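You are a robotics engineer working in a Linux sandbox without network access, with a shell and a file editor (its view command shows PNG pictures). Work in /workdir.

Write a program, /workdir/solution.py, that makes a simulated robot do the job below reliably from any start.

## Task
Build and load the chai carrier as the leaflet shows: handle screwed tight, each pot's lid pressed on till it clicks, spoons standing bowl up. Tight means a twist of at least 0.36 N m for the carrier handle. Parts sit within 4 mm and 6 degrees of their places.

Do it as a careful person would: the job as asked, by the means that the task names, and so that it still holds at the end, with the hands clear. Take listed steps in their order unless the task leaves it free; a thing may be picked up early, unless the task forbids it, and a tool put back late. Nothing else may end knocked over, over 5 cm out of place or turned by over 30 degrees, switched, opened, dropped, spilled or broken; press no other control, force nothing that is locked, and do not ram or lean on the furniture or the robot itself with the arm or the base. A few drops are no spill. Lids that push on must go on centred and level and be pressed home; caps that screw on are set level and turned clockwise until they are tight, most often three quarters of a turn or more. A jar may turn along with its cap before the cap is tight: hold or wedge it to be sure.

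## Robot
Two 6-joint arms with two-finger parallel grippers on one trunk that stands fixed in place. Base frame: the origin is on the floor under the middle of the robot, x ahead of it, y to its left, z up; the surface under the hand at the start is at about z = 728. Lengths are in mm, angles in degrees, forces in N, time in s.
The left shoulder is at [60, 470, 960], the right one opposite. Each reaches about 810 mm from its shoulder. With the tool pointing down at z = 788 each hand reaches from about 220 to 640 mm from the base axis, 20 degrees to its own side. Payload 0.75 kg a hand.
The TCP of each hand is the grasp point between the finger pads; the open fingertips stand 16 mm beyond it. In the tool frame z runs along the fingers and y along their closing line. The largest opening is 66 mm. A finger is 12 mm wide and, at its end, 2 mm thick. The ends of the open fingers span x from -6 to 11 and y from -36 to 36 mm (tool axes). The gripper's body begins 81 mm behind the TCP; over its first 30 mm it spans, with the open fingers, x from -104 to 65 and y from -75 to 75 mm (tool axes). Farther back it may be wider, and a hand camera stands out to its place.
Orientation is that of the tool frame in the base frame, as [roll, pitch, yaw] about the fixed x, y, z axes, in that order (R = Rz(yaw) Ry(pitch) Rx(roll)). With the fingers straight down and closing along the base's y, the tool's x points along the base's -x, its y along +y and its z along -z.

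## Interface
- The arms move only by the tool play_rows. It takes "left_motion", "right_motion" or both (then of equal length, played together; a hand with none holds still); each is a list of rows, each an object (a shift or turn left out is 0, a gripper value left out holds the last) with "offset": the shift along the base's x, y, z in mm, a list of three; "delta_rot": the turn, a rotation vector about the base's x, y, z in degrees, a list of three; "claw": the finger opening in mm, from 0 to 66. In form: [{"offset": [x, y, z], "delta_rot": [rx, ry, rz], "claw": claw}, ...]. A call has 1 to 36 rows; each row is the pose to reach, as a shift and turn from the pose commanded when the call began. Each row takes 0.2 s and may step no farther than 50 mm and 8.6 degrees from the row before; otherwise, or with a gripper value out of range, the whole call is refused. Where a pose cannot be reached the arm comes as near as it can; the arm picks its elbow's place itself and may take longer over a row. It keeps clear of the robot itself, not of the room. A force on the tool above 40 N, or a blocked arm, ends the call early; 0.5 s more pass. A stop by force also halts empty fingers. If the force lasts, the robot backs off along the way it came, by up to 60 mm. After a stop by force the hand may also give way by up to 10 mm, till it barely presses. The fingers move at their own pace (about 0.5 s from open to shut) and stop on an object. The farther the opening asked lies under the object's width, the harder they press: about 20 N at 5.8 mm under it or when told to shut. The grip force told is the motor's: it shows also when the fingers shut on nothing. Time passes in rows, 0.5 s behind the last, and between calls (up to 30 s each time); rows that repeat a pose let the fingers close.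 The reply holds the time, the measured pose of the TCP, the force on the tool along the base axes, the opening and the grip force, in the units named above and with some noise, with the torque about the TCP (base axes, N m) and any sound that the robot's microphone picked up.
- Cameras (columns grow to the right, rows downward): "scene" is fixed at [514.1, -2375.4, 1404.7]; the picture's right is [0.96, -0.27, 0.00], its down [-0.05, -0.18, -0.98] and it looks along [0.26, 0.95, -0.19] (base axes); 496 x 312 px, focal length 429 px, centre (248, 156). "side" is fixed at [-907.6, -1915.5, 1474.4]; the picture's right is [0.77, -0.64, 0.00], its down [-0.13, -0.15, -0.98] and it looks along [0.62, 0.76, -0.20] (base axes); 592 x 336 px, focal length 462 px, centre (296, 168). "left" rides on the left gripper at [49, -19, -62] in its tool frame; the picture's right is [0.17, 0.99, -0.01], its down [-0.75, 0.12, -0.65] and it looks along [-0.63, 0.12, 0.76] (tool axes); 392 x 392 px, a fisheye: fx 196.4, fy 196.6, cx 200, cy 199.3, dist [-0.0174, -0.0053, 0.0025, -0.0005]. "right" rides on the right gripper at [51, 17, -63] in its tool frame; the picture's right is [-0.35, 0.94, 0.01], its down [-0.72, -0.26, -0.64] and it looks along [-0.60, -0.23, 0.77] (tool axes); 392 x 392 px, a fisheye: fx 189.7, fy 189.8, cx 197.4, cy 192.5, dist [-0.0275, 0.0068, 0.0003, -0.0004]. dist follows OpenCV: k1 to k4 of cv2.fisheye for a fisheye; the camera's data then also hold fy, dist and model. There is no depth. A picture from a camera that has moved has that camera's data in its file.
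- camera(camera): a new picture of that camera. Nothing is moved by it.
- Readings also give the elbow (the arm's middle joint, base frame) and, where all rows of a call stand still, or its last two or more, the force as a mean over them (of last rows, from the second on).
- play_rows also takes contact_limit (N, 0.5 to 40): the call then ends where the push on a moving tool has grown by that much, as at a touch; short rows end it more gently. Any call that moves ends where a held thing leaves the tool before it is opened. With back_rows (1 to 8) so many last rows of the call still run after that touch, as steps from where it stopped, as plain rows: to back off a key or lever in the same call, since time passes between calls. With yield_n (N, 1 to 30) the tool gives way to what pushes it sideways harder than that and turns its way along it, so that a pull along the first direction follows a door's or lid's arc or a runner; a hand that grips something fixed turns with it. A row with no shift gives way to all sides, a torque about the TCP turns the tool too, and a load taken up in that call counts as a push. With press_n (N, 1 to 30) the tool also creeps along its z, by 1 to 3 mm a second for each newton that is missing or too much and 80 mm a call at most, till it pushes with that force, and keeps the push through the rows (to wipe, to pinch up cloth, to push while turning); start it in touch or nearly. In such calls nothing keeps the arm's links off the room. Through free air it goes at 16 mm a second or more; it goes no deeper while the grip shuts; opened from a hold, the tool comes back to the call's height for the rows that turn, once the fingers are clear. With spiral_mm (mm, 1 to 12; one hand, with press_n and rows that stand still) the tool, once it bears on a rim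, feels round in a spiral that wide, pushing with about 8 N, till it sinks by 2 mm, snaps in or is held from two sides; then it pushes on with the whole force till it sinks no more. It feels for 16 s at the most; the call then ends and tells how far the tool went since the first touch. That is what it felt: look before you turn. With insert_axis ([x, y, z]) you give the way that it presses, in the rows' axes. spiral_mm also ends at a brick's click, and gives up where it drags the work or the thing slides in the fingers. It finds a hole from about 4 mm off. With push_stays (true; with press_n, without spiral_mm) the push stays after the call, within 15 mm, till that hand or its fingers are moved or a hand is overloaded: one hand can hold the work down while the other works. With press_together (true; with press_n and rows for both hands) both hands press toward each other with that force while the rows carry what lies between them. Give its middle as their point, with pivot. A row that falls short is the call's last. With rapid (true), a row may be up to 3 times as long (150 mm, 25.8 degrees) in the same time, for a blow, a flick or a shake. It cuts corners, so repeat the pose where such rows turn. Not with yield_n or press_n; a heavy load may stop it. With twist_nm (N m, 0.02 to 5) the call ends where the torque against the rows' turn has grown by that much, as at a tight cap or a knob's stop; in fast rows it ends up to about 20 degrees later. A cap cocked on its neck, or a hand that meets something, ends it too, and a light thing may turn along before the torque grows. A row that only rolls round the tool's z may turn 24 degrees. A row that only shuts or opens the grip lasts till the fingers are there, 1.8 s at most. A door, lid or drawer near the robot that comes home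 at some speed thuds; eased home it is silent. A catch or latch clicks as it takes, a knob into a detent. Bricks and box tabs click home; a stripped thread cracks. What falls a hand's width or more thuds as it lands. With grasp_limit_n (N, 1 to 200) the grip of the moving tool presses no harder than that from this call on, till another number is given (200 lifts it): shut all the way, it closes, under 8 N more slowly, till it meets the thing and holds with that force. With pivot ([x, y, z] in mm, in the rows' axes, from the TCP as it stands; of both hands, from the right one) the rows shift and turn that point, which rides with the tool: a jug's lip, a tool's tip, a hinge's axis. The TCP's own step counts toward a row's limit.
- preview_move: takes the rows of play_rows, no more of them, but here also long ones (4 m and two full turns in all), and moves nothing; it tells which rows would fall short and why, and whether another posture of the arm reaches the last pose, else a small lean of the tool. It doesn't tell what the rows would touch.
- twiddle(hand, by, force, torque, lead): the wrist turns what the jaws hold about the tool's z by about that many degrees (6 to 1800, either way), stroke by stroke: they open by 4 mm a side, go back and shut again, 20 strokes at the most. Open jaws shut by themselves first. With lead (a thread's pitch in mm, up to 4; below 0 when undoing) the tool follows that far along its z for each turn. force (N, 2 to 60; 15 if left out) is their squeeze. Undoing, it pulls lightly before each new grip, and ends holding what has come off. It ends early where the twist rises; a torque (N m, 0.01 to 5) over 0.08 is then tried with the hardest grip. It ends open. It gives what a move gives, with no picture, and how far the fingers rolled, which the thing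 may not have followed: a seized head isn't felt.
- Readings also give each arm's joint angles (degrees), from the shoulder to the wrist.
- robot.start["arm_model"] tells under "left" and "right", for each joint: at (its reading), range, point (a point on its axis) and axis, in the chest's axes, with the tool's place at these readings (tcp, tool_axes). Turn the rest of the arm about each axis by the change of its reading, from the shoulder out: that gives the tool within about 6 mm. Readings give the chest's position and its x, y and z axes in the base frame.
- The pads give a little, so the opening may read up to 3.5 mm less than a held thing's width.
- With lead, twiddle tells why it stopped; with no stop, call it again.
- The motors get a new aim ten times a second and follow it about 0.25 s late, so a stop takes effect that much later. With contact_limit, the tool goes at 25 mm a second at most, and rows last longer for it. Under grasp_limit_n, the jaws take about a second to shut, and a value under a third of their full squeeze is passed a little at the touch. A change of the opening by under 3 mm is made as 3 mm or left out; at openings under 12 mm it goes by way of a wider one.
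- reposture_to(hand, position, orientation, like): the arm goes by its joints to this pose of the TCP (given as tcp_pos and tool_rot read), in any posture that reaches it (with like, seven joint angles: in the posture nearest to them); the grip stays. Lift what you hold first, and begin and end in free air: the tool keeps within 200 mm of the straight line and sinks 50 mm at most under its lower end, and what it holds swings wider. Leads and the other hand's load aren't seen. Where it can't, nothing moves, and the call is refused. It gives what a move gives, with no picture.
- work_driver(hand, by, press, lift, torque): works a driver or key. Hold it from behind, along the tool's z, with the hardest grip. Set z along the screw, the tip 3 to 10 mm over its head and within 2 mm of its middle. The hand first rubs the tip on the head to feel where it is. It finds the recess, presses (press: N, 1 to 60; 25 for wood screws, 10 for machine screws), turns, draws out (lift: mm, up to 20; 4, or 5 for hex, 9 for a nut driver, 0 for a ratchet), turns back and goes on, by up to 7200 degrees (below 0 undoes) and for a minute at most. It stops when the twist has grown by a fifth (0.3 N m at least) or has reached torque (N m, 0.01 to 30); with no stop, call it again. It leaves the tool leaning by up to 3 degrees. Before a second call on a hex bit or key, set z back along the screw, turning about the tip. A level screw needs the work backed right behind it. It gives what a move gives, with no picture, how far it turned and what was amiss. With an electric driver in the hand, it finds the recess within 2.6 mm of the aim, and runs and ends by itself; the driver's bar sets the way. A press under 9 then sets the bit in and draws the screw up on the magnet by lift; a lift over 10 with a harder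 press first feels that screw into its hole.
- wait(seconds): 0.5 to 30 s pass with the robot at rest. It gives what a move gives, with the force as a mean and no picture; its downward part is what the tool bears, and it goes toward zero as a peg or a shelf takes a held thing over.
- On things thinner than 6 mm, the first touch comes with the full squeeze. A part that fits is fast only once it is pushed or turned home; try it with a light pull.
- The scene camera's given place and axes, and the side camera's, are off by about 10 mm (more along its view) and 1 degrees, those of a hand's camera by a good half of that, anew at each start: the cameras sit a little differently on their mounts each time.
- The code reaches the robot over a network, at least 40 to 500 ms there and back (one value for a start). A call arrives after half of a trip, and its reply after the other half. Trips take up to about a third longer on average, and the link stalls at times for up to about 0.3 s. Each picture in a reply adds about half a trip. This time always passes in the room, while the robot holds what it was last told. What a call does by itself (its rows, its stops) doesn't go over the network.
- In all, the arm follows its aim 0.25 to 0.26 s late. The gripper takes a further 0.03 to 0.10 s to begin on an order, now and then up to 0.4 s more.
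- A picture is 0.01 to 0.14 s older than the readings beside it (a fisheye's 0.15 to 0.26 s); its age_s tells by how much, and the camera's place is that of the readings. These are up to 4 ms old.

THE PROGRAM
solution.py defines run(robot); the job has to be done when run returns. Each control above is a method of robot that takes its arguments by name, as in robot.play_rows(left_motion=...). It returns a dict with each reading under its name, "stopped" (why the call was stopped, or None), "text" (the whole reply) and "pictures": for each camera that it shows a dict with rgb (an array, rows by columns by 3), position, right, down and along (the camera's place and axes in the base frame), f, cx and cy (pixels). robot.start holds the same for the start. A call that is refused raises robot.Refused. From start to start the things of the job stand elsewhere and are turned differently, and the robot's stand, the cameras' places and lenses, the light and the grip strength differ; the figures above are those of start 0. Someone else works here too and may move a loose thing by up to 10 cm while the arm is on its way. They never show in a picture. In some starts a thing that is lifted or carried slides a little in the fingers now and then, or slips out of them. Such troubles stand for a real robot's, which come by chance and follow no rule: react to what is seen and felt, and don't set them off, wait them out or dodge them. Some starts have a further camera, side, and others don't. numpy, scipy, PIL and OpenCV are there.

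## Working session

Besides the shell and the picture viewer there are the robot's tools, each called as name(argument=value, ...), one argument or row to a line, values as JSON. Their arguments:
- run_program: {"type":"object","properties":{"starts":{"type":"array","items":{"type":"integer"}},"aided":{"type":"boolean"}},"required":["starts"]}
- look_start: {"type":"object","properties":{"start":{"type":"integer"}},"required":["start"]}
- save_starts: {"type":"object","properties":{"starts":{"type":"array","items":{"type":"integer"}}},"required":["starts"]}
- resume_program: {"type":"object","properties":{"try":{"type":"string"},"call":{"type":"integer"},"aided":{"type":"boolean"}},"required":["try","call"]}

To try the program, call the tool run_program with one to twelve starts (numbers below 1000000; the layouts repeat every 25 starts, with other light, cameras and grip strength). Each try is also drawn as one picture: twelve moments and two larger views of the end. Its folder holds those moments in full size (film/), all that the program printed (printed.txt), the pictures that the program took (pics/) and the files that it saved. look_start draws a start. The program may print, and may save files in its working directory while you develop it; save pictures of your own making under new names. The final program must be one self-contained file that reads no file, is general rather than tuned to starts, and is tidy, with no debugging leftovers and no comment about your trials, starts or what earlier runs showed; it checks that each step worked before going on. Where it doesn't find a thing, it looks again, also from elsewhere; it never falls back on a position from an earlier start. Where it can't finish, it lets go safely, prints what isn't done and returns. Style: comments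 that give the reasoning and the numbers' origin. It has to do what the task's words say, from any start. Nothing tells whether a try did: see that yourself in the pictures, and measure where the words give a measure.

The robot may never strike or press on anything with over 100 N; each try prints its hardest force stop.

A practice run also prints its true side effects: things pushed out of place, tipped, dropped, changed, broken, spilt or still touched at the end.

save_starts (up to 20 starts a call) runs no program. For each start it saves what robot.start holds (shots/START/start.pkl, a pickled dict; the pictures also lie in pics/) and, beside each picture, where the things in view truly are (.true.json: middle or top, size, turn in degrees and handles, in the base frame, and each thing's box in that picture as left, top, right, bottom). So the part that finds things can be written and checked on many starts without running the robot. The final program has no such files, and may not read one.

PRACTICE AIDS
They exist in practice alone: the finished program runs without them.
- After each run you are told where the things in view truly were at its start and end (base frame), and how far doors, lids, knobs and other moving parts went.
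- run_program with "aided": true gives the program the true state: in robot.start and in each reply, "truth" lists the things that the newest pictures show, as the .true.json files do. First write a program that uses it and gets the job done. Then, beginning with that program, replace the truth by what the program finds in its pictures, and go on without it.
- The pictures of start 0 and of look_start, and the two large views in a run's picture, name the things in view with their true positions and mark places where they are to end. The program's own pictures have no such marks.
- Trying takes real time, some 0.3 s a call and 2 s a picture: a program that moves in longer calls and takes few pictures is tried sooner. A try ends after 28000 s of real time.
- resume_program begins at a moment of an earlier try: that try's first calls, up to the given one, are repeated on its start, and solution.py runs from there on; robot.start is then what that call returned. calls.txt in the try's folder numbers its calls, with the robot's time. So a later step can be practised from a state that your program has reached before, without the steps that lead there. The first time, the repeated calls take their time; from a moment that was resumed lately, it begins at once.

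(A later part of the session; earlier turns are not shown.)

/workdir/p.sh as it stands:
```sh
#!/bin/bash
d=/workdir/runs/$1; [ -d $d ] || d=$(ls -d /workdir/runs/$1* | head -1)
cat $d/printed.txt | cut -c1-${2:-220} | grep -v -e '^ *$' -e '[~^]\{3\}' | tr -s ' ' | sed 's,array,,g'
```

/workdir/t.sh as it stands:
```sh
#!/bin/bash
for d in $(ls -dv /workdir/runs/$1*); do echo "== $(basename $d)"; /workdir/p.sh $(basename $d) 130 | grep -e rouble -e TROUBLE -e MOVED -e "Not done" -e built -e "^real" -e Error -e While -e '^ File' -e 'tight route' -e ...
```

run_program(
  starts=[214,221,55,80,222,223,224,225,226,228,229,230],
  aided=true,
)

```text
start 214: the program ran to its end; ended at 1939 s after 1032 calls; force stops 0; side effects: none; picture: runs/067_start214/film.png
truly, at the start (base frame, mm): carrier base middle [567.0, 1.0, 749.0], turned -63.0 degrees; spacer sleeve middle [645.0, -403.0, 738.0], turned 68.0 degrees; ring plate middle [375.0, -47.0, 738.0], turned -70.0 degrees; cutting glass middle [521.0, -382.0, 764.0], turned -159.0 degrees; cutting glass middle [294.0, 250.0, 764.0], turned -129.0 degrees; cutting glass middle [623.0, 258.0, 764.0], turned 19.0 degrees; cutting glass middle [546.0, -271.0, 764.0], turned -155.0 degrees; cutting glass middle [500.0, 265.0, 764.0], turned 49.0 degrees; cutting glass middle [301.0, 169.0, 764.0], turned -8.0 degrees; white sugar pot middle [372.0, 244.0, 756.0], turned -65.0 degrees; green fennel pot middle [556.0, 341.0, 756.0], turned 108.0 degrees; stirring spoon middle [399.0, -323.0, 787.0], turned -92.0 degrees; stirring spoon middle [407.0, -367.0, 787.0], turned 164.0 degrees; carrier handle middle [396.0, -466.0, 733.0], turned -114.0 degrees; white pot lid middle [716.0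, -340.0, 734.0], turned 99.0 degrees; green pot lid middle [670.0, -231.0, 734.0], turned -135.0 degrees
truly, at the end (base frame, mm): carrier base middle [548.0, 0.0, 749.0], turned -73.0 degrees; spacer sleeve middle [548.0, 0.0, 743.0], turned 135.0 degrees; ring plate middle [548.0, 1.0, 761.0], turned 108.0 degrees; cutting glass middle [599.0, -34.0, 769.0], turned 109.0 degrees; cutting glass middle [493.0, 35.0, 769.0], turned 69.0 degrees; cutting glass middle [469.0, 110.0, 769.0], turned -29.0 degrees; cutting glass middle [524.0, -60.0, 769.0], turned -177.0 degrees; cutting glass middle [546.0, 135.0, 769.0], turned 36.0 degrees; cutting glass middle [570.0, 61.0, 769.0], turned -178.0 degrees; white sugar pot middle [625.0, -109.0, 761.0], turned -25.0 degrees; green fennel pot middle [548.0, -135.0, 761.0], turned 125.0 degrees; stirring spoon middle [600.0, 16.0, 786.0], turned 117.0 degrees; stirring spoon middle [493.0, -16.0, 786.0], turned -149.0 degrees; carrier handle middle [548.0, 0.0, 834.0], turned -156.0 degrees; white pot lid middle [625.0, -109.0, 801.0], turned -154.0 degrees; green pot lid middle [548.0, -135.0, 801.0], turned -39.0 degrees

start 221: the program ran to its end; ended at 1692 s after 930 calls; force stops 0; side effects: none; picture: runs/067_start221/film.png
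truly, at the start (base frame, mm): carrier base middle [597.0, 51.0, 762.0], turned -100.0 degrees; spacer sleeve middle [294.0, -342.0, 751.0], turned 95.0 degrees; ring plate middle [403.0, 78.0, 752.0], turned 64.0 degrees; cutting glass middle [430.0, 331.0, 777.0], turned 120.0 degrees; cutting glass middle [357.0, 427.0, 777.0], turned -55.0 degrees; cutting glass middle [623.0, 264.0, 777.0], turned 84.0 degrees; cutting glass middle [498.0, 412.0, 777.0], turned -165.0 degrees; cutting glass middle [782.0, 246.0, 777.0], turned -82.0 degrees; cutting glass middle [731.0, 365.0, 777.0], turned -8.0 degrees; white sugar pot middle [517.0, -176.0, 769.0], turned -17.0 degrees; green fennel pot middle [440.0, -208.0, 769.0], turned 58.0 degrees; stirring spoon middle [316.0, -185.0, 800.0], turned -97.0 degrees; stirring spoon middle [310.0, -228.0, 800.0], turned 22.0 degrees; carrier handle middle [440.0, -280.0, 746.0], turned 87.0 degrees; white pot lid middle [616.0, -209.0, 748.0], turned -35.0 degrees; green pot lid middle [656.0, -322.0, 748.0], turned 5.0 degrees
truly, at the end (base frame, mm): carrier base middle [589.0, 58.0, 762.0], turned -93.0 degrees; spacer sleeve middle [590.0, 58.0, 756.0], turned -113.0 degrees; ring plate middle [589.0, 58.0, 774.0], turned 88.0 degrees; cutting glass middle [547.0, 11.0, 782.0], turned 68.0 degrees; cutting glass middle [549.0, 110.0, 782.0], turned 118.0 degrees; cutting glass middle [627.0, 5.0, 782.0], turned -159.0 degrees; cutting glass middle [631.0, 106.0, 782.0], turned -117.0 degrees; cutting glass middle [554.0, 189.0, 782.0], turned -144.0 degrees; cutting glass middle [634.0, 186.0, 782.0], turned -100.0 degrees; white sugar pot middle [622.0, -72.0, 774.0], turned -13.0 degrees; green fennel pot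 middle [544.0, -68.0, 774.0], turned 135.0 degrees; stirring spoon middle [650.0, 55.0, 799.0], turned -67.0 degrees; stirring spoon middle [530.0, 64.0, 799.0], turned -29.0 degrees; carrier handle middle [589.0, 58.0, 847.0], turned 173.0 degrees; white pot lid middle [622.0, -72.0, 814.0], turned -42.0 degrees; green pot lid middle [544.0, -68.0, 814.0], turned 73.0 degrees

start 55: the program ran to its end; ended at 1526 s after 859 calls; force stops 0; side effects: none; picture: runs/067_start55/film.png
truly, at the start (base frame, mm): carrier base middle [607.0, -84.0, 761.0], turned -91.0 degrees; spacer sleeve middle [396.0, -427.0, 750.0], turned -162.0 degrees; ring plate middle [434.0, -53.0, 750.0], turned 87.0 degrees; cutting glass middle [410.0, 197.0, 776.0], turned 30.0 degrees; cutting glass middle [392.0, 267.0, 776.0], turned 129.0 degrees; cutting glass middle [559.0, 168.0, 776.0], turned 77.0 degrees; cutting glass middle [636.0, 272.0, 776.0], turned 93.0 degrees; cutting glass middle [708.0, 148.0, 776.0], turned 100.0 degrees; cutting glass middle [738.0, 239.0, 776.0], turned 152.0 degrees; white sugar pot middle [643.0, -412.0, 768.0], turned -89.0 degrees; green fennel pot middle [608.0, -329.0, 768.0], turned 31.0 degrees; stirring spoon middle [400.0, -331.0, 799.0], turned -79.0 degrees; stirring spoon middle [408.0, -374.0, 799.0], turned -158.0 degrees; carrier handle middle [341.0, -273.0, 745.0], turned -56.0 degrees; white pot lid middle [483.0, -291.0, 746.0], turned 85.0 degrees; green pot lid middle [509.0, -445.0, 746.0], turned 142.0 degrees
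truly, at the end (base frame, mm): carrier base middle [589.0, -78.0, 761.0], turned -99.0 degrees; ring plate middle [589.0, -79.0, 773.0], turned 81.0 degrees; cutting glass middle [621.0, -135.0, 781.0], turned 91.0 degrees; cutting glass middle [636.0, -34.0, 781.0], turned -140.0 degrees; cutting glass middle [543.0, -124.0, 781.0], turned 38.0 degrees; cutting glass middle [557.0, -24.0, 781.0], turned 84.0 degrees; cutting glass middle [568.0, 54.0, 781.0], turned 52.0 degrees; cutting glass middle [646.0, 42.0, 781.0], turned 84.0 degrees; white sugar pot middle [608.0, -210.0, 773.0], turned -28.0 degrees; green fennel pot middle [528.0, -200.0, 773.0], turned 61.0 degrees; stirring spoon middle [534.0, -71.0, 798.0], turned -178.0 degrees; carrier handle middle [589.0, -78.0, 845.0], turned -170.0 degrees; white pot lid middle [608.0, -210.0, 812.0], turned 116.0 degrees; green pot lid middle [528.0, -200.0, 812.0], turned -178.0 degrees; spoon block middle [397.0, -321.0, 751.0], turned -79.0 degrees; blue tiffin tin middle [448.0, -531.0, 757.0], turned -23.0 degrees

start 80: the program ran to its end; ended at 1672 s after 999 calls; force stops 0; side effects: none; picture: runs/067_start80/film.png
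truly, at the start (base frame, mm): carrier base middle [607.0, -84.0, 762.0], turned -91.0 degrees; spacer sleeve middle [396.0, -427.0, 751.0], turned -162.0 degrees; ring plate middle [434.0, -53.0, 751.0], turned 87.0 degrees; cutting glass middle [410.0, 197.0, 777.0], turned 30.0 degrees; cutting glass middle [392.0, 267.0, 777.0], turned 129.0 degrees; cutting glass middle [559.0, 168.0, 777.0], turned 77.0 degrees; cutting glass middle [636.0, 272.0, 777.0], turned 93.0 degrees; cutting glass middle [708.0, 148.0, 777.0], turned 100.0 degrees; cutting glass middle [738.0, 239.0, 777.0], turned 152.0 degrees; white sugar pot middle [643.0, -412.0, 769.0], turned -89.0 degrees; green fennel pot middle [608.0, -329.0, 769.0], turned 31.0 degrees; stirring spoon middle [400.0, -331.0, 800.0], turned -79.0 degrees; stirring spoon middle [408.0, -374.0, 800.0], turned -158.0 degrees; carrier handle middle [341.0, -273.0, 746.0], turned -56.0 degrees; white pot lid middle [483.0, -291.0, 747.0], turned 85.0 degrees; green pot lid middle [509.0, -445.0, 747.0], turned 142.0 degrees
truly, at the end (base frame, mm): carrier base middle [599.0, -78.0, 762.0], turned -93.0 degrees; ring plate middle [599.0, -79.0, 774.0], turned 87.0 degrees; cutting glass middle [637.0, -131.0, 782.0], turned 97.0 degrees; cutting glass middle [639.0, -30.0, 782.0], turned -164.0 degrees; cutting glass middle [557.0, -128.0, 782.0], turned 164.0 degrees; cutting glass middle [560.0, -28.0, 782.0], turned 111.0 degrees; cutting glass middle [564.0, 50.0, 782.0], turned 48.0 degrees; cutting glass middle [644.0, 48.0, 782.0], turned 100.0 degrees; white sugar pot middle [632.0, -209.0, 774.0], turned -3.0 degrees; green fennel pot middle [552.0, -204.0, 774.0], turned 65.0 degrees; stirring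 spoon middle [538.0, -79.0, 799.0], turned 153.0 degrees; carrier handle middle [599.0, -78.0, 847.0], turned 57.0 degrees; white pot lid middle [632.0, -209.0, 814.0], turned 122.0 degrees; green pot lid middle [552.0, -204.0, 814.0], turned -176.0 degrees; spoon block middle [399.0, -324.0, 752.0], turned -79.0 degrees; blue tiffin tin middle [448.0, -531.0, 758.0], turned -23.0 degrees

start 222: the program ran to its end; ended at 1483 s after 921 calls; force stops 0; side effects: none; picture: runs/067_start222/film.png
truly, at the start (base frame, mm): carrier base middle [602.0, -69.0, 752.0], turned -89.0 degrees; spacer sleeve middle [490.0, -465.0, 741.0], turned -130.0 degrees; ring plate middle [424.0, -87.0, 741.0], turned 94.0 degrees; cutting glass middle [325.0, 151.0, 766.0], turned -71.0 degrees; cutting glass middle [341.0, 234.0, 766.0], turned -171.0 degrees; cutting glass middle [444.0, 156.0, 766.0], turned -25.0 degrees; cutting glass middle [565.0, 203.0, 766.0], turned -177.0 degrees; cutting glass middle [660.0, 199.0, 766.0], turned 29.0 degrees; cutting glass middle [557.0, -308.0, 766.0], turned -107.0 degrees; white sugar pot middle [454.0, 247.0, 759.0], turned -79.0 degrees; green fennel pot middle [400.0, -501.0, 759.0], turned 117.0 degrees; stirring spoon middle [312.0, -398.0, 790.0], turned -27.0 degrees; stirring spoon middle [309.0, -444.0, 790.0], turned -139.0 degrees; carrier handle middle [429.0, -382.0, 736.0], turned -25.0 degrees; white pot lid middle [708.0, -402.0, 737.0], turned 7.0 degrees; green pot lid middle [604.0, -436.0, 737.0], turned -89.0 degrees
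truly, at the end (base frame, mm): carrier base middle [598.0, -69.0, 752.0], turned -92.0 degrees; spacer sleeve middle [599.0, -69.0, 746.0], turned 169.0 degrees; ring plate middle [598.0, -70.0, 764.0], turned 89.0 degrees; cutting glass middle [556.0, -118.0, 771.0], turned -83.0 degrees; cutting glass middle [559.0, -19.0, 771.0], turned 18.0 degrees; cutting glass middle [638.0, -21.0, 771.0], turned -156.0 degrees; cutting glass middle [642.0, 58.0, 771.0], turned 153.0 degrees; cutting glass middle [559.0, 60.0, 771.0], turned -3.0 degrees; cutting glass middle [636.0, -120.0, 771.0], turned 49.0 degrees; white sugar pot middle [636.0, -199.0, 764.0], turned -85.0 degrees; green fennel pot middle [554.0, -196.0, 764.0], turned 116.0 degrees; stirring spoon middle [653.0, -69.0, 789.0], turned 115.0 degrees; stirring spoon middle [538.0, -68.0, 789.0], turned -152.0 degrees; carrier handle middle [598.0, -69.0, 836.0], turned -179.0 degrees; white pot lid middle [636.0, -199.0, 803.0], turned -37.0 degrees; green pot lid middle [554.0, -196.0, 803.0], turned -71.0 degrees

start 223: the program ran to its end; ended at 1817 s after 1043 calls; force stops 0; side effects: none; picture: runs/067_start223/film.png
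truly, at the start (base frame, mm): carrier base middle [564.0, -110.0, 758.0], turned -87.0 degrees; spacer sleeve middle [448.0, -389.0, 747.0], turned -103.0 degrees; ring plate middle [383.0, -107.0, 747.0], turned 89.0 degrees; cutting glass middle [377.0, 104.0, 772.0], turned 78.0 degrees; cutting glass middle [321.0, 161.0, 772.0], turned -96.0 degrees; cutting glass middle [590.0, 107.0, 772.0], turned -9.0 degrees; cutting glass middle [461.0, 231.0, 772.0], turned 89.0 degrees; cutting glass middle [612.0, -325.0, 772.0], turned 0.0 degrees; cutting glass middle [428.0, -514.0, 772.0], turned -65.0 degrees; white sugar pot middle [606.0, 183.0, 765.0], turned 63.0 degrees; green fennel pot middle [473.0, 92.0, 765.0], turned 87.0 degrees; stirring spoon middle [354.0, -387.0, 796.0], turned -7.0 degrees; stirring spoon middle [357.0, -433.0, 796.0], turned 166.0 degrees; carrier handle middle [288.0, -349.0, 737.0], turned 144.0 degrees; white pot lid middle [715.0, -415.0, 743.0], turned 117.0 degrees; green pot lid middle [531.0, -448.0, 743.0], turned -40.0 degrees
truly, at the end (base frame, mm): carrier base middle [550.0, -116.0, 758.0], turned -94.0 degrees; spacer sleeve middle [551.0, -116.0, 752.0], turned 171.0 degrees; ring plate middle [550.0, -116.0, 770.0], turned -94.0 degrees; cutting glass middle [591.0, -70.0, 777.0], turned 164.0 degrees; cutting glass middle [512.0, -63.0, 777.0], turned 70.0 degrees; cutting glass middle [518.0, 16.0, 777.0], turned 18.0 degrees; cutting glass middle [598.0, 9.0, 777.0], turned 44.0 degrees; cutting glass middle [505.0, -162.0, 777.0], turned -65.0 degrees; cutting glass middle [585.0, -168.0, 777.0], turned -179.0 degrees; white sugar pot middle [580.0, -247.0, 770.0], turned -12.0 degrees; green fennel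 pot middle [499.0, -242.0, 770.0], turned 161.0 degrees; stirring spoon middle [494.0, -109.0, 795.0], turned 15.0 degrees; stirring spoon middle [610.0, -122.0, 795.0], turned -69.0 degrees; carrier handle middle [550.0, -116.0, 842.0], turned 174.0 degrees; white pot lid middle [580.0, -247.0, 809.0], turned 51.0 degrees; green pot lid middle [499.0, -242.0, 809.0], turned -6.0 degrees

start 224: the program ran to its end; ended at 1591 s after 886 calls; force stops 0; side effects: none; picture: runs/067_start224/film.png
truly, at the start (base frame, mm): carrier base middle [574.0, -22.0, 747.0], turned -92.0 degrees; spacer sleeve middle [368.0, -437.0, 736.0], turned -60.0 degrees; ring plate middle [375.0, -39.0, 736.0], turned 92.0 degrees; cutting glass middle [437.0, 274.0, 761.0], turned 31.0 degrees; cutting glass middle [320.0, 275.0, 761.0], turned -136.0 degrees; cutting glass middle [500.0, 235.0, 761.0], turned -31.0 degrees; cutting glass middle [735.0, -321.0, 761.0], turned -69.0 degrees; cutting glass middle [583.0, 204.0, 761.0], turned 15.0 degrees; cutting glass middle [583.0, 300.0, 761.0], turned -116.0 degrees; white sugar pot middle [550.0, -283.0, 754.0], turned 134.0 degrees; green fennel pot middle [362.0, 179.0, 754.0], turned 73.0 degrees; stirring spoon middle [355.0, -311.0, 785.0], turned -53.0 degrees; stirring spoon middle [365.0, -356.0, 785.0], turned -152.0 degrees; carrier handle middle [427.0, -274.0, 734.0], turned 80.0 degrees; white pot lid middle [539.0, -360.0, 732.0], turned 7.0 degrees; green pot lid middle [646.0, -364.0, 732.0], turned -20.0 degrees
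truly, at the end (base frame, mm): carrier base middle [560.0, -13.0, 747.0], turned -92.0 degrees; spacer sleeve middle [561.0, -14.0, 740.0], turned -46.0 degrees; ring plate middle [561.0, -14.0, 759.0], turned 88.0 degrees; cutting glass middle [604.0, 114.0, 766.0], turned -1.0 degrees; cutting glass middle [524.0, 115.0, 766.0], turned 86.0 degrees; cutting glass middle [522.0, 37.0, 766.0], turned 178.0 degrees; cutting glass middle [600.0, -66.0, 766.0], turned 30.0 degrees; cutting glass middle [601.0, 34.0, 766.0], turned -117.0 degrees; cutting glass middle [519.0, -63.0, 766.0], turned -38.0 degrees; white sugar pot middle [595.0, -143.0, 759.0], turned 162.0 degrees; green fennel pot middle [515.0, -141.0, 759.0], turned -160.0 degrees; stirring spoon middle [619.0, -14.0, 784.0], turned 63.0 degrees; stirring spoon middle [501.0, -11.0, 784.0], turned -127.0 degrees; carrier handle middle [560.0, -13.0, 831.0], turned 157.0 degrees; white pot lid middle [595.0, -143.0, 798.0], turned 25.0 degrees; green pot lid middle [515.0, -141.0, 798.0], turned 18.0 degrees

start 225: the program ran to its end; ended at 1648 s after 901 calls; force stops 0; side effects: none; picture: runs/067_start225/film.png
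truly, at the start (base frame, mm): carrier base middle [554.0, 19.0, 759.0], turned -101.0 degrees; spacer sleeve middle [410.0, -347.0, 748.0], turned -123.0 degrees; ring plate middle [339.0, 1.0, 749.0], turned 92.0 degrees; cutting glass middle [497.0, -400.0, 774.0], turned -138.0 degrees; cutting glass middle [292.0, 387.0, 774.0], turned -138.0 degrees; cutting glass middle [403.0, 269.0, 774.0], turned 19.0 degrees; cutting glass middle [507.0, 334.0, 774.0], turned -68.0 degrees; cutting glass middle [764.0, 327.0, 774.0], turned -46.0 degrees; cutting glass middle [758.0, -216.0, 774.0], turned 13.0 degrees; white sugar pot middle [330.0, 253.0, 766.0], turned 76.0 degrees; green fennel pot middle [559.0, 260.0, 766.0], turned -41.0 degrees; stirring spoon middle [315.0, -263.0, 797.0], turned 116.0 degrees; stirring spoon middle [301.0, -306.0, 797.0], turned 159.0 degrees; carrier handle middle [530.0, -258.0, 743.0], turned 180.0 degrees; white pot lid middle [653.0, -245.0, 745.0], turned -159.0 degrees; green pot lid middle [425.0, -264.0, 745.0], turned -17.0 degrees
truly, at the end (base frame, mm): carrier base middle [543.0, 15.0, 759.0], turned -98.0 degrees; spacer sleeve middle [544.0, 15.0, 753.0], turned 9.0 degrees; ring plate middle [544.0, 14.0, 772.0], turned -98.0 degrees; cutting glass middle [577.0, -39.0, 779.0], turned 53.0 degrees; cutting glass middle [511.0, 70.0, 779.0], turned 39.0 degrees; cutting glass middle [497.0, -29.0, 779.0], turned 161.0 degrees; cutting glass middle [590.0, 58.0, 779.0], turned 115.0 degrees; cutting glass middle [600.0, 136.0, 779.0], turned -156.0 degrees; cutting glass middle [520.0, 147.0, 779.0], turned 56.0 degrees; white sugar pot middle [565.0, -119.0, 771.0], turned 125.0 degrees; green fennel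 pot middle [485.0, -107.0, 771.0], turned -138.0 degrees; stirring spoon middle [604.0, 4.0, 796.0], turned -77.0 degrees; stirring spoon middle [488.0, 19.0, 796.0], turned 168.0 degrees; carrier handle middle [543.0, 15.0, 844.0], turned -167.0 degrees; white pot lid middle [565.0, -119.0, 811.0], turned 173.0 degrees; green pot lid middle [485.0, -107.0, 811.0], turned -14.0 degrees

start 226: the program ran to its end; ended at 1819 s after 894 calls; force stops 0; side effects: none; picture: runs/067_start226/film.png
truly, at the start (base frame, mm): carrier base middle [566.0, -40.0, 752.0], turned -84.0 degrees; spacer sleeve middle [516.0, -291.0, 741.0], turned -34.0 degrees; ring plate middle [379.0, -43.0, 742.0], turned 92.0 degrees; cutting glass middle [344.0, 206.0, 767.0], turned -131.0 degrees; cutting glass middle [715.0, -369.0, 767.0], turned -26.0 degrees; cutting glass middle [532.0, 194.0, 767.0], turned 2.0 degrees; cutting glass middle [480.0, 296.0, 767.0], turned -136.0 degrees; cutting glass middle [419.0, -254.0, 767.0], turned -137.0 degrees; cutting glass middle [610.0, 317.0, 767.0], turned 9.0 degrees; white sugar pot middle [645.0, 257.0, 759.0], turned -180.0 degrees; green fennel pot middle [300.0, 313.0, 759.0], turned -36.0 degrees; stirring spoon middle [345.0, -321.0, 790.0], turned -37.0 degrees; stirring spoon middle [352.0, -362.0, 790.0], turned -47.0 degrees; carrier handle middle [347.0, -403.0, 736.0], turned 73.0 degrees; white pot lid middle [477.0, -378.0, 738.0], turned -88.0 degrees; green pot lid middle [654.0, -319.0, 738.0], turned 172.0 degrees
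truly, at the end (base frame, mm): carrier base middle [565.0, -44.0, 752.0], turned -93.0 degrees; spacer sleeve middle [565.0, -44.0, 746.0], turned -119.0 degrees; ring plate middle [564.0, -44.0, 765.0], turned 87.0 degrees; cutting glass middle [527.0, 8.0, 772.0], turned 66.0 degrees; cutting glass middle [602.0, -97.0, 772.0], turned 100.0 degrees; cutting glass middle [607.0, 4.0, 772.0], turned -131.0 degrees; cutting glass middle [610.0, 83.0, 772.0], turned -178.0 degrees; cutting glass middle [522.0, -92.0, 772.0], turned -32.0 degrees; cutting glass middle [531.0, 86.0, 772.0], turned -14.0 degrees; white sugar pot middle [598.0, -174.0, 764.0], turned -103.0 degrees; green fennel pot middle [517.0, -171.0, 764.0], turned 19.0 degrees; stirring spoon middle [504.0, -40.0, 789.0], turned 17.0 degrees; stirring spoon middle [625.0, -45.0, 789.0], turned -63.0 degrees; carrier handle middle [565.0, -44.0, 837.0], turned -163.0 degrees; white pot lid middle [598.0, -174.0, 804.0], turned -73.0 degrees; green pot lid middle [517.0, -171.0, 804.0], turned -81.0 degrees

start 228: the program ran to its end; ended at 1674 s after 940 calls; force stops 0; side effects: none; picture: runs/067_start228/film.png
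truly, at the start (base frame, mm): carrier base middle [553.0, 61.0, 751.0], turned -95.0 degrees; spacer sleeve middle [363.0, -213.0, 740.0], turned 31.0 degrees; ring plate middle [371.0, 29.0, 740.0], turned 88.0 degrees; cutting glass middle [533.0, -258.0, 765.0], turned 163.0 degrees; cutting glass middle [350.0, 363.0, 765.0], turned 156.0 degrees; cutting glass middle [490.0, 310.0, 765.0], turned 127.0 degrees; cutting glass middle [326.0, 268.0, 765.0], turned 10.0 degrees; cutting glass middle [694.0, 359.0, 765.0], turned 107.0 degrees; cutting glass middle [571.0, 382.0, 765.0], turned 102.0 degrees; white sugar pot middle [420.0, 380.0, 758.0], turned 6.0 degrees; green fennel pot middle [425.0, -199.0, 758.0], turned 153.0 degrees; stirring spoon middle [297.0, -239.0, 789.0], turned 24.0 degrees; stirring spoon middle [314.0, -282.0, 789.0], turned -60.0 degrees; carrier handle middle [276.0, -210.0, 800.0], turned -129.0 degrees; white pot lid middle [646.0, -297.0, 736.0], turned -79.0 degrees; green pot lid middle [410.0, -313.0, 736.0], turned -75.0 degrees
truly, at the end (base frame, mm): carrier base middle [539.0, 56.0, 751.0], turned -97.0 degrees; spacer sleeve middle [540.0, 56.0, 745.0], turned 166.0 degrees; ring plate middle [539.0, 56.0, 763.0], turned 84.0 degrees; cutting glass middle [572.0, 2.0, 770.0], turned 147.0 degrees; cutting glass middle [503.0, 110.0, 770.0], turned -26.0 degrees; cutting glass middle [583.0, 101.0, 770.0], turned -49.0 degrees; cutting glass middle [493.0, 9.0, 770.0], turned -16.0 degrees; cutting glass middle [513.0, 188.0, 770.0], turned 159.0 degrees; cutting glass middle [593.0, 179.0, 770.0], turned 52.0 degrees; white sugar pot middle [562.0, -77.0, 763.0], turned 128.0 degrees; green fennel pot middle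 [484.0, -68.0, 763.0], turned 134.0 degrees; stirring spoon middle [480.0, 65.0, 788.0], turned -17.0 degrees; stirring spoon middle [600.0, 51.0, 788.0], turned -79.0 degrees; carrier handle middle [539.0, 56.0, 835.0], turned -145.0 degrees; white pot lid middle [562.0, -77.0, 802.0], turned -68.0 degrees; green pot lid middle [484.0, -68.0, 802.0], turned -70.0 degrees

start 229: the program ran to its end; ended at 1705 s after 971 calls; force stops 4, the hardest at 40 N; side effects: none; picture: runs/067_start229/film.png
truly, at the start (base frame, mm): carrier base middle [549.0, 4.0, 744.0], turned -84.0 degrees; spacer sleeve middle [379.0, -414.0, 733.0], turned 108.0 degrees; ring plate middle [374.0, -25.0, 734.0], turned 94.0 degrees; cutting glass middle [310.0, 218.0, 759.0], turned 112.0 degrees; cutting glass middle [306.0, 310.0, 759.0], turned 30.0 degrees; cutting glass middle [427.0, 202.0, 759.0], turned -88.0 degrees; cutting glass middle [590.0, -419.0, 759.0], turned 87.0 degrees; cutting glass middle [517.0, 236.0, 759.0], turned -32.0 degrees; cutting glass middle [553.0, -243.0, 759.0], turned -115.0 degrees; white sugar pot middle [613.0, 281.0, 751.0], turned 114.0 degrees; green fennel pot middle [444.0, 312.0, 751.0], turned 149.0 degrees; stirring spoon middle [355.0, -292.0, 782.0], turned -81.0 degrees; stirring spoon middle [367.0, -337.0, 782.0], turned -166.0 degrees; carrier handle middle [484.0, -330.0, 728.0], turned 3.0 degrees; white pot lid middle [758.0, -325.0, 730.0], turned -3.0 degrees; green pot lid middle [582.0, -311.0, 730.0], turned 127.0 degrees
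truly, at the end (base frame, mm): carrier base middle [513.0, -15.0, 744.0], turned -90.0 degrees; spacer sleeve middle [514.0, -15.0, 738.0], turned 154.0 degrees; ring plate middle [513.0, -15.0, 756.0], turned 90.0 degrees; cutting glass middle [473.0, 34.0, 764.0], turned -37.0 degrees; cutting glass middle [473.0, 113.0, 764.0], turned -69.0 degrees; cutting glass middle [553.0, 35.0, 764.0], turned -7.0 degrees; cutting glass middle [552.0, -66.0, 764.0], turned 128.0 degrees; cutting glass middle [552.0, 114.0, 764.0], turned -61.0 degrees; cutting glass middle [472.0, -66.0, 764.0], turned -34.0 degrees; white sugar pot middle [553.0, -144.0, 756.0], turned 165.0 degrees; green fennel pot middle [472.0, -144.0, 756.0], turned 89.0 degrees; stirring spoon middle [570.0, -15.0, 781.0], turned 83.0 degrees; stirring spoon middle [457.0, -18.0, 781.0], turned -180.0 degrees; carrier handle middle [513.0, -15.0, 829.0], turned -161.0 degrees; white pot lid middle [553.0, -144.0, 796.0], turned 117.0 degrees; green pot lid middle [472.0, -144.0, 796.0], turned 158.0 degrees

start 230: the program ran to its end; ended at 1748 s after 887 calls; force stops 0; side effects: none; picture: runs/067_start230/film.png
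truly, at the start (base frame, mm): carrier base middle [562.0, -29.0, 749.0], turned -91.0 degrees; spacer sleeve middle [351.0, -373.0, 738.0], turned -162.0 degrees; ring plate middle [388.0, 2.0, 738.0], turned 88.0 degrees; cutting glass middle [364.0, 251.0, 763.0], turned 30.0 degrees; cutting glass middle [347.0, 322.0, 763.0], turned 129.0 degrees; cutting glass middle [514.0, 223.0, 763.0], turned 77.0 degrees; cutting glass middle [590.0, 327.0, 763.0], turned 93.0 degrees; cutting glass middle [663.0, 202.0, 763.0], turned 100.0 degrees; cutting glass middle [692.0, 293.0, 763.0], turned 152.0 degrees; white sugar pot middle [598.0, -357.0, 756.0], turned -89.0 degrees; green fennel pot middle [563.0, -275.0, 756.0], turned 31.0 degrees; stirring spoon middle [354.0, -276.0, 787.0], turned -79.0 degrees; stirring spoon middle [363.0, -320.0, 787.0], turned -158.0 degrees; carrier handle middle [296.0, -219.0, 733.0], turned -56.0 degrees; white pot lid middle [437.0, -236.0, 734.0], turned 85.0 degrees; green pot lid middle [464.0, -390.0, 734.0], turned 142.0 degrees
truly, at the end (base frame, mm): carrier base middle [566.0, -8.0, 749.0], turned -86.0 degrees; spacer sleeve middle [566.0, -8.0, 743.0], turned 90.0 degrees; ring plate middle [565.0, -8.0, 761.0], turned 94.0 degrees; cutting glass middle [600.0, 46.0, 768.0], turned 164.0 degrees; cutting glass middle [520.0, 39.0, 768.0], turned -7.0 degrees; cutting glass middle [528.0, -60.0, 768.0], turned 51.0 degrees; cutting glass middle [595.0, 123.0, 768.0], turned 47.0 degrees; cutting glass middle [607.0, -55.0, 768.0], turned -138.0 degrees; cutting glass middle [515.0, 118.0, 768.0], turned 27.0 degrees; white sugar pot middle [614.0, -132.0, 761.0], turned -4.0 degrees; green fennel pot middle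 [534.0, -137.0, 761.0], turned 116.0 degrees; stirring spoon middle [620.0, -6.0, 786.0], turned 126.0 degrees; stirring spoon middle [509.0, -14.0, 786.0], turned -159.0 degrees; carrier handle middle [566.0, -8.0, 833.0], turned 106.0 degrees; white pot lid middle [614.0, -132.0, 800.0], turned 139.0 degrees; green pot lid middle [534.0, -137.0, 800.0], turned 179.0 degrees
```

```bash
cd /workdir; ./t.sh 067 20; cd tools; python3 fin.py '067*'; grep -h "leans" ../runs/067*/printed.txt; cat fin.py
```

```text
== 067_start55
[207/59] tight route 0.26
The carrier is built and loaded.
real 1999 MB 702 cpu 128
== 067_start80
[201/60] tight route 0.33
Trouble with the handle screwed on tight: the right arm cannot reach [438. -50. 913.].
[246/69] TROUBLE Trouble at screw_on_handle>move
Trouble with the handle screwed on tight: the right arm cannot reach [439. -51. 911.].
[268/72] TROUBLE Trouble at screw_on_handle>move
Trouble with the handle screwed on tight: the right arm cannot reach [438. -51. 913.].
[321/91] TROUBLE Trouble at screw_on_handle>move
The carrier is built and loaded.
real 2209 MB 720 cpu 146
== 067_start214
[128/46] robot says {'stopped': 'stopped in row 7 (right hand): the held thing left the tool; the commanded pose is now the mea
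Trouble with the ring plate on the base: the plate has slipped out of the fingers.
[128/46] TROUBLE Trouble at fit_plate>lift_plate>move>_devfollow>follow>play
Trouble with the handle screwed on tight: the right arm cannot reach [ 628. -341. 742.].
[275/80] TROUBLE Trouble at screw_on_handle>insert>fetch>pick>grasp>reach_for>move
[930/158] robot says {'right hand out of reach, approached as far as the arm can': "row 3 (row 3: the arm would meet the robot'
The carrier is built and loaded.
real 2483 MB 791 cpu 229
== 067_start221
[450/76] tight route 0.21
[614/104] tight route 0.21
The carrier is built and loaded.
real 2263 MB 491 cpu 192
== 067_start222
[90/38] !!MOVED spacer sleeve [490.0, -465.0, 741.0] [510.0, -381.0, 741.0] 0 hands [847, 80]
Trouble with the sleeve on the stud: the sleeve is not where it should be.
[91/39] TROUBLE Trouble at insert>fetch>pick>grasp>look_closely
The carrier is built and loaded.
real 1947 MB 612 cpu 166
== 067_start223
[485/78] !!MOVED cutting glass [590.0, 107.0, 772.0] [619.0, 32.0, 773.0] 0 hands [124, 563]
Trouble with glass 3 in its hole: the glass is not where it should be.
[487/79] TROUBLE Trouble at insert>fetch>pick>grasp>look_closely
Trouble with the far spoon in its hole: the spoon does not go into its place.
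[865/137] TROUBLE Trouble at insert
The carrier is built and loaded.
real 2271 MB 681 cpu 172
== 067_start224
[554/92] !!MOVED cutting glass [320.0, 275.0, 761.0] [416.0, 247.0, 761.0] 0 hands [121, 706]
Trouble with glass 6 in its hole: the glass is not where it should be.
[555/93] TROUBLE Trouble at insert>fetch>pick>grasp>look_closely
[603/103] tight route 0.26
The carrier is built and loaded.
real 2056 MB 759 cpu 152
== 067_start225
Trouble with the white pot in its hole: the white pot cannot be placed as it is held.
[655/107] TROUBLE Trouble at insert>hover>best_place
The carrier is built and loaded.
real 2251 MB 481 cpu 166
== 067_start226
[87/38] !!MOVED cutting glass [419.0, -254.0, 767.0] [452.0, -313.0, 767.0] 0 hands [774, 80]
Trouble with glass 2 in its hole: the glass is not where it should be.
[474/77] TROUBLE Trouble at insert>fetch>pick>grasp>look_closely
The carrier is built and loaded.
real 2416 MB 739 cpu 167
== 067_start228
[201/64] robot says {'stopped': 'stopped in row 5 (right hand): the held thing left the tool; the commanded pose is now the mea
Trouble with the carrier within reach: the rest has slipped out of the fingers.
[201/64] TROUBLE Trouble at bring_near>pick>move>_devfollow>follow>play
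The carrier is built and loaded.
real 2163 MB 467 cpu 167
== 067_start229
[116/42] robot says {'stopped': 'stopped in row 6 (right hand): the force on the tool passed its limit at 40 N (the readings ar
[125/43] robot says {'stopped': 'stopped in row 6 (right hand): the force on the tool passed its limit at 40 N (the readings ar
[134/44] robot says {'stopped': 'stopped in row 4 (right hand): the force on the tool passed its limit at 40 N (the readings ar
Trouble with the sleeve on the stud: the right arm was stopped on its way: stopped in row 4 (right hand): the force on the tool pa
[134/44] TROUBLE Trouble at insert>hover>travel
[136/44] robot says {'stopped': 'stopped in row 6 (right hand): the force on the tool passed its limit at 40 N (the readings ar
[136/44] CLEARING Trouble('the right arm was stopped on its way: stopped in row 6 (right hand): the force on the tool passed its l
While clearing the right hand: the right arm was stopped on its way: stopped in row 6 (right hand): the force on the tool passed i
[145/46] CLEARING Trouble('the sleeve is not where it should be') set_aside>put_down>look_closely
While clearing the right hand: the sleeve is not where it should be.
The carrier is built and loaded.
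real 2232 MB 456 cpu 161
== 067_start230
The carrier is built and loaded.
real 2298 MB 701 cpu 160
sleeve 12 off pct50/90/99/max [1.   1.   1.37 1.41] >4: 0 tilt [12] z [4. 5.]
plate 12 off pct50/90/99/max [1.   1.37 1.41 1.41] >4: 0 tilt [12] z [38. 39.]
glass 72 off pct50/90/99/max [1.64 2.67 3.43 3.51] >4: 0 tilt [72] z [5.]
pot 24 off pct50/90/99/max [1.32 2.29 2.55 2.58] >4: 0 tilt [24] z [5.]
spoon 24 off pct50/90/99/max [3.12 4.55 5.   5.08] >4: 6 tilt [1 0 7 9 6 1] z [4. 5.]
handle 12 off pct50/90/99/max [0. 0. 0. 0.] >4: 0 tilt [12] z [41. 42.]
lid 24 off pct50/90/99/max [1.32 2.29 2.55 2.58] >4: 0 tilt [24] z [66.]
A spoon leans in its hole, with its bowl 6 mm aside.
exec(open('off.py').read())
# final true offsets from the places, by kind
rows={}
for d in sorted(glob.glob(f'/workdir/runs/{sys.argv[1]}')):
    if 'built and loaded' not in open(d+'/printed.txt').read(): continue
    L=rd(d.split('/')[-1],'log');T=[l[3]['truth'] for l in L if 'truth' in l[3]][-1]
    b=[t for t in T if t['name']=='carrier base'][0];B=shift([*b['centre'][:2],b['foot_top_z'][0]])@turn(2,wrap(b['yaw']+90,180)-90)
    for t in T:
        k=t['name'].split()[-1]
        P={'glass':BIG_HOLES,'pot':BIG_HOLES,'lid':BIG_HOLES,'spoon':SPOON_HOLES,'plate':[0*Z],'handle':[0*Z],'sleeve':[0*Z]}.get(k)
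        if P is None: continue
        p=apply(inv(B),t['centre']);e=norm((np.array(P)-p)[:,:2]).min()
        rows.setdefault(k,[]).append((e,t['tilt'],t['foot_top_z'][0]-b['foot_top_z'][0]))
for k,r in rows.items():
    r=np.array(r);print(k,len(r),'off pct50/90/99/max',np.percentile(r[:,0],[50,90,99,100]),'>4:',(r[:,0]>4).sum(),'tilt',np.bincount(np.int32(r[:,1])),'z',np.unique(r[:,2]))
```

```bash
cd /workdir && grep -e BOWL -e "leans" runs/067*/printed.txt | sed 's,runs/067_start,,; s,/printed.txt:,,; s,array,,' | tr -s ' '
```

```text
214[988/168] BOWL 3 3 1.21 [-6.4 -5. ] [(([-4.2, 54.6]), 4.0, 5)]
214[1004/172] BOWL 3 3 1.14 [ 0.9 -5.2] [(([-0.1, 54.4]), 5.0, 3)]
214[1012/175] BOWL 3 3 1.51 [ 5.5 -4.1] [(([ 3.7, -59.7]), 4.0, 4)]
214[1029/179] BOWL 3 3 1.49 [-3.6 0.9] [(([ -0.8, -57.3]), 5.0, 2)]
221[849/143] BOWL 3 3 1.18 [-7.5 -7.9] [(([-4. , 55.9]), 4.0, 6)]
221[868/147] BOWL 3 3 1.34 [2.3 5.2] [(([-0.2, 61.1]), 5.0, 3)]
221[887/151] BOWL 3 3 1.11 [-4.8 -7.1] [(([-5. , 56.8]), 4.0, 6)]
221[905/155] BOWL 3 3 1.28 [2.3 4. ] [(([-0.2, 61.1]), 5.0, 2)]
221[911/158] BOWL 3 3 1.6 [-3.9 5.6] [(([ -3.1, -56.2]), 4.0, 4)]
221[927/162] BOWL 3 3 1.4 [-3.1 -3.4] [(([ -2.9, -59.2]), 4.0, 4)]
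222[896/144] BOWL 3 3 1.43 [-3.6 -3.2] [(([-1.9, 55. ]), 4.0, 3)]
222[902/147] BOWL 3 3 1.44 [5.7 4.3] [(([ 4.9, -54.9]), 4.0, 5)]
222[918/151] BOWL 3 3 1.47 [-2. -4.1] [(([ 1.1, -60. ]), 4.0, 2)]
223[1015/164] BOWL 3 3 1.09 [5.4 3.5] [(([ 1.8, 60.3]), 4.0, 3)]
223[1034/168] BOWL 3 3 1.38 [4.8 0.7] [(([ 1.8, 60.3]), 4.0, 3)]
223[1040/171] BOWL 3 3 1.47 [-2.5 1.6] [(([ -3.1, -56.4]), 4.0, 3)]
224[842/144] BOWL 3 3 1.46 [ 6. -4.2] [(([ 4. , 56.2]), 4.0, 4)]
224[860/148] BOWL 3 3 1.45 [-1.8 2.4] [(([-1.1, 59. ]), 4.0, 2)]
224[866/151] BOWL 3 3 1.62 [6.4 4.3] [(([ 4.9, -54.9]), 4.0, 5)]
224[883/155] BOWL 3 3 1.52 [-1.7 -3.1] [(([ 0.1, -59. ]), 4.0, 2)]
225[892/148] BOWL 3 3 1.33 [ 0.8 -2.5] [(([ 2.4, 61.9]), 5.0, 4)]
225[898/151] BOWL 3 3 1.59 [4.3 3.1] [(([ 3.7, -55. ]), 4.0, 5)]
226[870/148] BOWL 3 3 1.25 [-2.6 3.9] [(([-2.1, 60. ]), 5.0, 3)]
226[876/151] BOWL 3 3 1.41 [5.7 4.2] [(([ 2.9, -55.9]), 5.0, 5)]
226[891/155] BOWL 3 3 1.51 [-0.2 -4. ] [(([ -0.8, -61.1]), 5.0, 3)]
228[931/150] BOWL 3 3 1.23 [-4.4 0.2] [(([-2.5, 61.2]), 4.0, 3)]
228[937/153] BOWL 3 3 1.61 [-3.3 -4. ] [(([ -1.7, -59.7]), 4.0, 3)]
229[945/159] BOWL 3 3 1.32 [-2.8 -4.8] [(([-2., 54.]), 4.0, 4)]
229[962/163] BOWL 3 3 1.21 [ 3.1 -2.9] [(([ 0., 57.]), 5.0, 0)]
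229[968/166] BOWL 3 3 1.38 [4.2 2.6] [(([ 3., -56.]), 5.0, 3)]
230[878/143] BOWL 3 3 1.17 [ 3.6 -5. ] [(([ 1.8, 54. ]), 4.0, 4)]
230A spoon leans in its hole, with its bowl 6 mm aside.
230[884/146] BOWL 3 3 1.58 [2.7 3.5] [(([ 2. , -57.3]), 4.0, 2)]
55[799/127] BOWL 3 3 1.24 [-2.6 -5.4] [(([-0.5, 54.6]), 4.0, 4)]
55[817/131] BOWL 3 3 1.08 [ 3.6 -9.6] [(([ 0.4, 54.7]), 5.0, 3)]
55[833/135] BOWL 3 3 1.16 [-2.2 0.7] [(([-2.3, 59.4]), 4.0, 4)]
55[839/138] BOWL 3 3 1.49 [6.4 2. ] [(([ 5. , -56.9]), 4.0, 4)]
55[856/142] BOWL 3 3 1.45 [-0.6 4.6] [(([ 1.7, -55.4]), 4.0, 2)]
80[971/176] BOWL 3 3 1.1 [5.6 1. ] [(([ 3. , 57.2]), 5.0, 2)]
80[990/180] BOWL 3 3 1.37 [-2.1 -4.9] [(([-1.8, 54. ]), 5.0, 4)]
80[996/183] BOWL 3 3 1.29 [ 4.4 -1.6] [(([ 4.2, -60.9]), 5.0, 4)]
```

```bash
cd /workdir && ./p.sh 067_start229 200 | sed -n 1,50p; ./p.sh 067_start229 200 | grep -A22 "CHECKPOINT 17"
```

```text
[47/20] calibration misfit [3.9 6.3 5.5 3.3 5.9 3.2 4.1 2. 5.7 6.8 1.1 1.3 1.5 1.6 1.5 1.3 2.1 3. 1. 1.8]
[84/38] spoon [-22. 0. 6.] 1.61 1.29
[84/38] spoon [22. 0. 6.] 1.63 1.29
[84/38] spoon [-41.9 -81.3 6.5] 0.71 0.47
[84/38] missing [] []
[84/38] CHECKPOINT 0 clock 162.4
[84/38] PLAN sleeve right True 2.09 36.99 36.83 [-1.1 -6.1 32.1] [545.8 9.4 719.5]
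[89/39] seen sleeve 1.57 [ 0.1 0. -0. 0. 0. -0. ]
[95/39] at [ 1. 3.1 -2.1 -0.2 -0.2 -0.4]
[96/39] width 19.5 [ 1.3 3. -2.1 -0.3 -0.1 -0.5]
[98/40] hold sleeve 0.98 40 [-0.3 -0.4 -0.7 0.2 8.1 0. ] 19.5
[104/41] hold sleeve 0.96 54 [-0.8 -0.2 1.1 1. 0.9 0.5] 19.5
[104/41] carrier 0.78 221 [-0.5 -0.7 -0.5 -0.9 -0.1 0. ]
[108/42] hold sleeve 1.0 54 [-0.1 0.1 0.2 0. -0. 0. ] 19.5
[108/42] carrier 0.83 162 [-2.5 -0.5 -4.4 0. -0.1 0. ]
[113/42] over [0.3 0.7 2.8]
[114/42] enter 1.0 [ 0.2 -0.4 -5.5] [5.6 6. 4.4]
[115/42] down False [ 1.7 0.2 41.3] [(([-1. , 0.1]), 41.0, 8)]
[116/42] robot says {'stopped': 'stopped in row 6 (right hand): the force on the tool passed its limit at 40 N (the readings are from after the stop); the commanded pose is now the measured one', '
[119/43] hold sleeve 0.96 52 [-0. -0.1 -0.3 0. -0. 0. ] 19.5
[119/43] carrier 0.83 160 [ 3.9 -4. -4.5 -0.1 -0. -0.1]
[122/43] over [ 0.2 -0.3 3. ]
[123/43] enter 1.0 [-0.9 -1. -7.9] [-1.4 0.2 4.4]
[124/43] down False [ 4. 2.7 38.9] [(([-0.9, 1.1]), 39.0, 6)]
[125/43] robot says {'stopped': 'stopped in row 6 (right hand): the force on the tool passed its limit at 40 N (the readings are from after the stop); the commanded pose is now the measured one', '
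[128/44] hold sleeve 0.94 50 [-0.3 -0.1 -0.1 0. -0. 0. ] 19.5
[128/44] carrier 0.8 159 [ 1.8 -2.9 -4.6 -0.1 -0.1 -0.2]
[129/44] over [-0.3 -0.2 2.4]
[130/44] enter 1.0 [1. 1.3 2.4] [ 1.3 1. 10.6]
[131/44] enter 1.8 [ -2.9 -2. -10.6] [15.3 12.8 -4.7]
[132/44] down False [ 1. 1.4 35.1] [(([-1. , 0.1]), 35.0, 5)]
[134/44] robot says {'stopped': 'stopped in row 4 (right hand): the force on the tool passed its limit at 40 N (the readings are from after the stop); the commanded pose is now the measured one', '
Trouble with the sleeve on the stud: the right arm was stopped on its way: stopped in row 4 (right hand): the force on the tool passed its limit at 40 N (the readings are from after the stop); the com
[134/44] TROUBLE Trouble at insert>hover>travel
[136/44] robot says {'stopped': 'stopped in row 6 (right hand): the force on the tool passed its limit at 40 N (the readings are from after the stop); the commanded pose is now the measured one', '
[136/44] CLEARING Trouble('the right arm was stopped on its way: stopped in row 6 (right hand): the force on the tool passed its limit at 40 N (the readings are from after the stop); the commanded pos
While clearing the right hand: the right arm was stopped on its way: stopped in row 6 (right hand): the force on the tool passed its limit at 40 N (the readings are from after the stop); the commanded
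[140/45] hold sleeve 0.93 53 [ 0.4 0.2 -0.8 -0.3 -14.1 -0.1] 19.2
[142/45] put [2.5 0.9 0.8]
[145/46] seen sleeve 0.79 [-1.2 -1.3 -0.1 -0. 0. 0. ]
[145/46] CLEARING Trouble('the sleeve is not where it should be') set_aside>put_down>look_closely
While clearing the right hand: the sleeve is not where it should be.
[152/47] carrier 0.81 223 [ 17.8 -17.9 -2.1 -0.3 0. -1.2]
[159/50] looked again []
[159/50] PLAN sleeve right True 1.82 28.0 28.0 [ 0.8 -0.3 29.8] [522. -13.7 717.7]
[162/51] seen sleeve 1.86 [-0.3 0.9 -0.4 0. -0. 0. ]
[166/51] at [ 0.5 0. -1. 0.2 0.1 -0. ]
[167/51] width 20.5 [ 0.6 0. -0.9 0.3 0.1 0.1]
[169/52] hold sleeve 0.96 47 [-0.4 -0.1 -0.6 -0. -0. 0. ] 20.5
[172/53] hold sleeve 0.96 47 [-0.1 -0. 0. 0. -0. -0. ] 20.5
[887/149] CHECKPOINT 17 clock 1541.0
[887/149] PUSH right 1.54 1.99 149.87 1.86 21.0 140.0 [ 2.6 -83.2 4.8]
[892/149] towed [-2.7 -0.2 -0.2 -0. -0.6 0.1] [([430.0, -20.0, 744.0], -89.0, 0)] [([430.0, -20.0, 829.0], -160.0, 0)]
[896/150] carrier 0.77 287 [ 3. -2. 1.3 0.1 0. -1.1]
[896/150] PUSH right 1.55 -1.62 99.92 3.02 21.0 70.0 [ 7.4 -87.5 3. ]
[902/150] towed [-5.8 -2.1 -3.2 0.3 -0.2 -0.4] [([474.0, -16.0, 744.0], -90.0, 0)] [([474.0, -16.0, 829.0], -161.0, 0)]
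[907/151] carrier 0.81 283 [ 2.5 -0.5 0.9 0.2 0. -1. ]
[907/151] PUSH right 1.14 0.99 56.11 3.57 28.0 80.0 [ 10.2 -87.7 2. ]
[913/151] towed [-4.5 -2.4 -1.4 0.1 -0.2 -0.3] [([513.0, -15.0, 744.0], -90.0, 0)] [([513.0, -15.0, 829.0], -161.0, 0)]
[918/152] carrier 0.83 282 [ 2.1 -0. 0.6 0.2 0.1 -0.5]
[918/152] PLAN rest left True 4.25 12.02 12.0 [89. 23.4 19.3] [355.8 -6.3 715.8]
[922/153] seen rest 1.73 [ 0.6 -4.5 -0.5 -0. -0. 0.1]
[926/153] at [ 0.9 0.1 -0.9 0.2 -0.1 -0.2]
[927/153] width 10.9 [ 0.4 0.4 -0.8 -0.1 0.1 -0.2]
[929/154] hold rest 0.89 87 [ 0.7 0.5 -0.8 -0.2 -1.5 -0. ] 10.9
[932/155] hold rest 0.82 88 [ 1.1 0.8 1. -0.3 -4.5 -0.1] 10.9
[934/155] put [-0.8 -2. -2. ]
[937/156] seen rest 2.11 [-2. -1.6 -0.8 0. -0. -0.2]
[937/156] CHECKPOINT 18 clock 1639.4
[945/159] carrier 0.92 289 [-0.4 0.3 1. 0.1 0.1 0.2]
[945/159] carrier 0.8 221 [-0.2 -0.2 0.8 0.1 0.1 0. ]
[945/159] carrier 0.76 235 [-0.1 0.5 0.4 -0.1 -0.1 -0.1]
[945/159] BOWL 3 3 1.32 [-2.8 -4.8] [(([-2., 54.]), 4.0, 4)]
```

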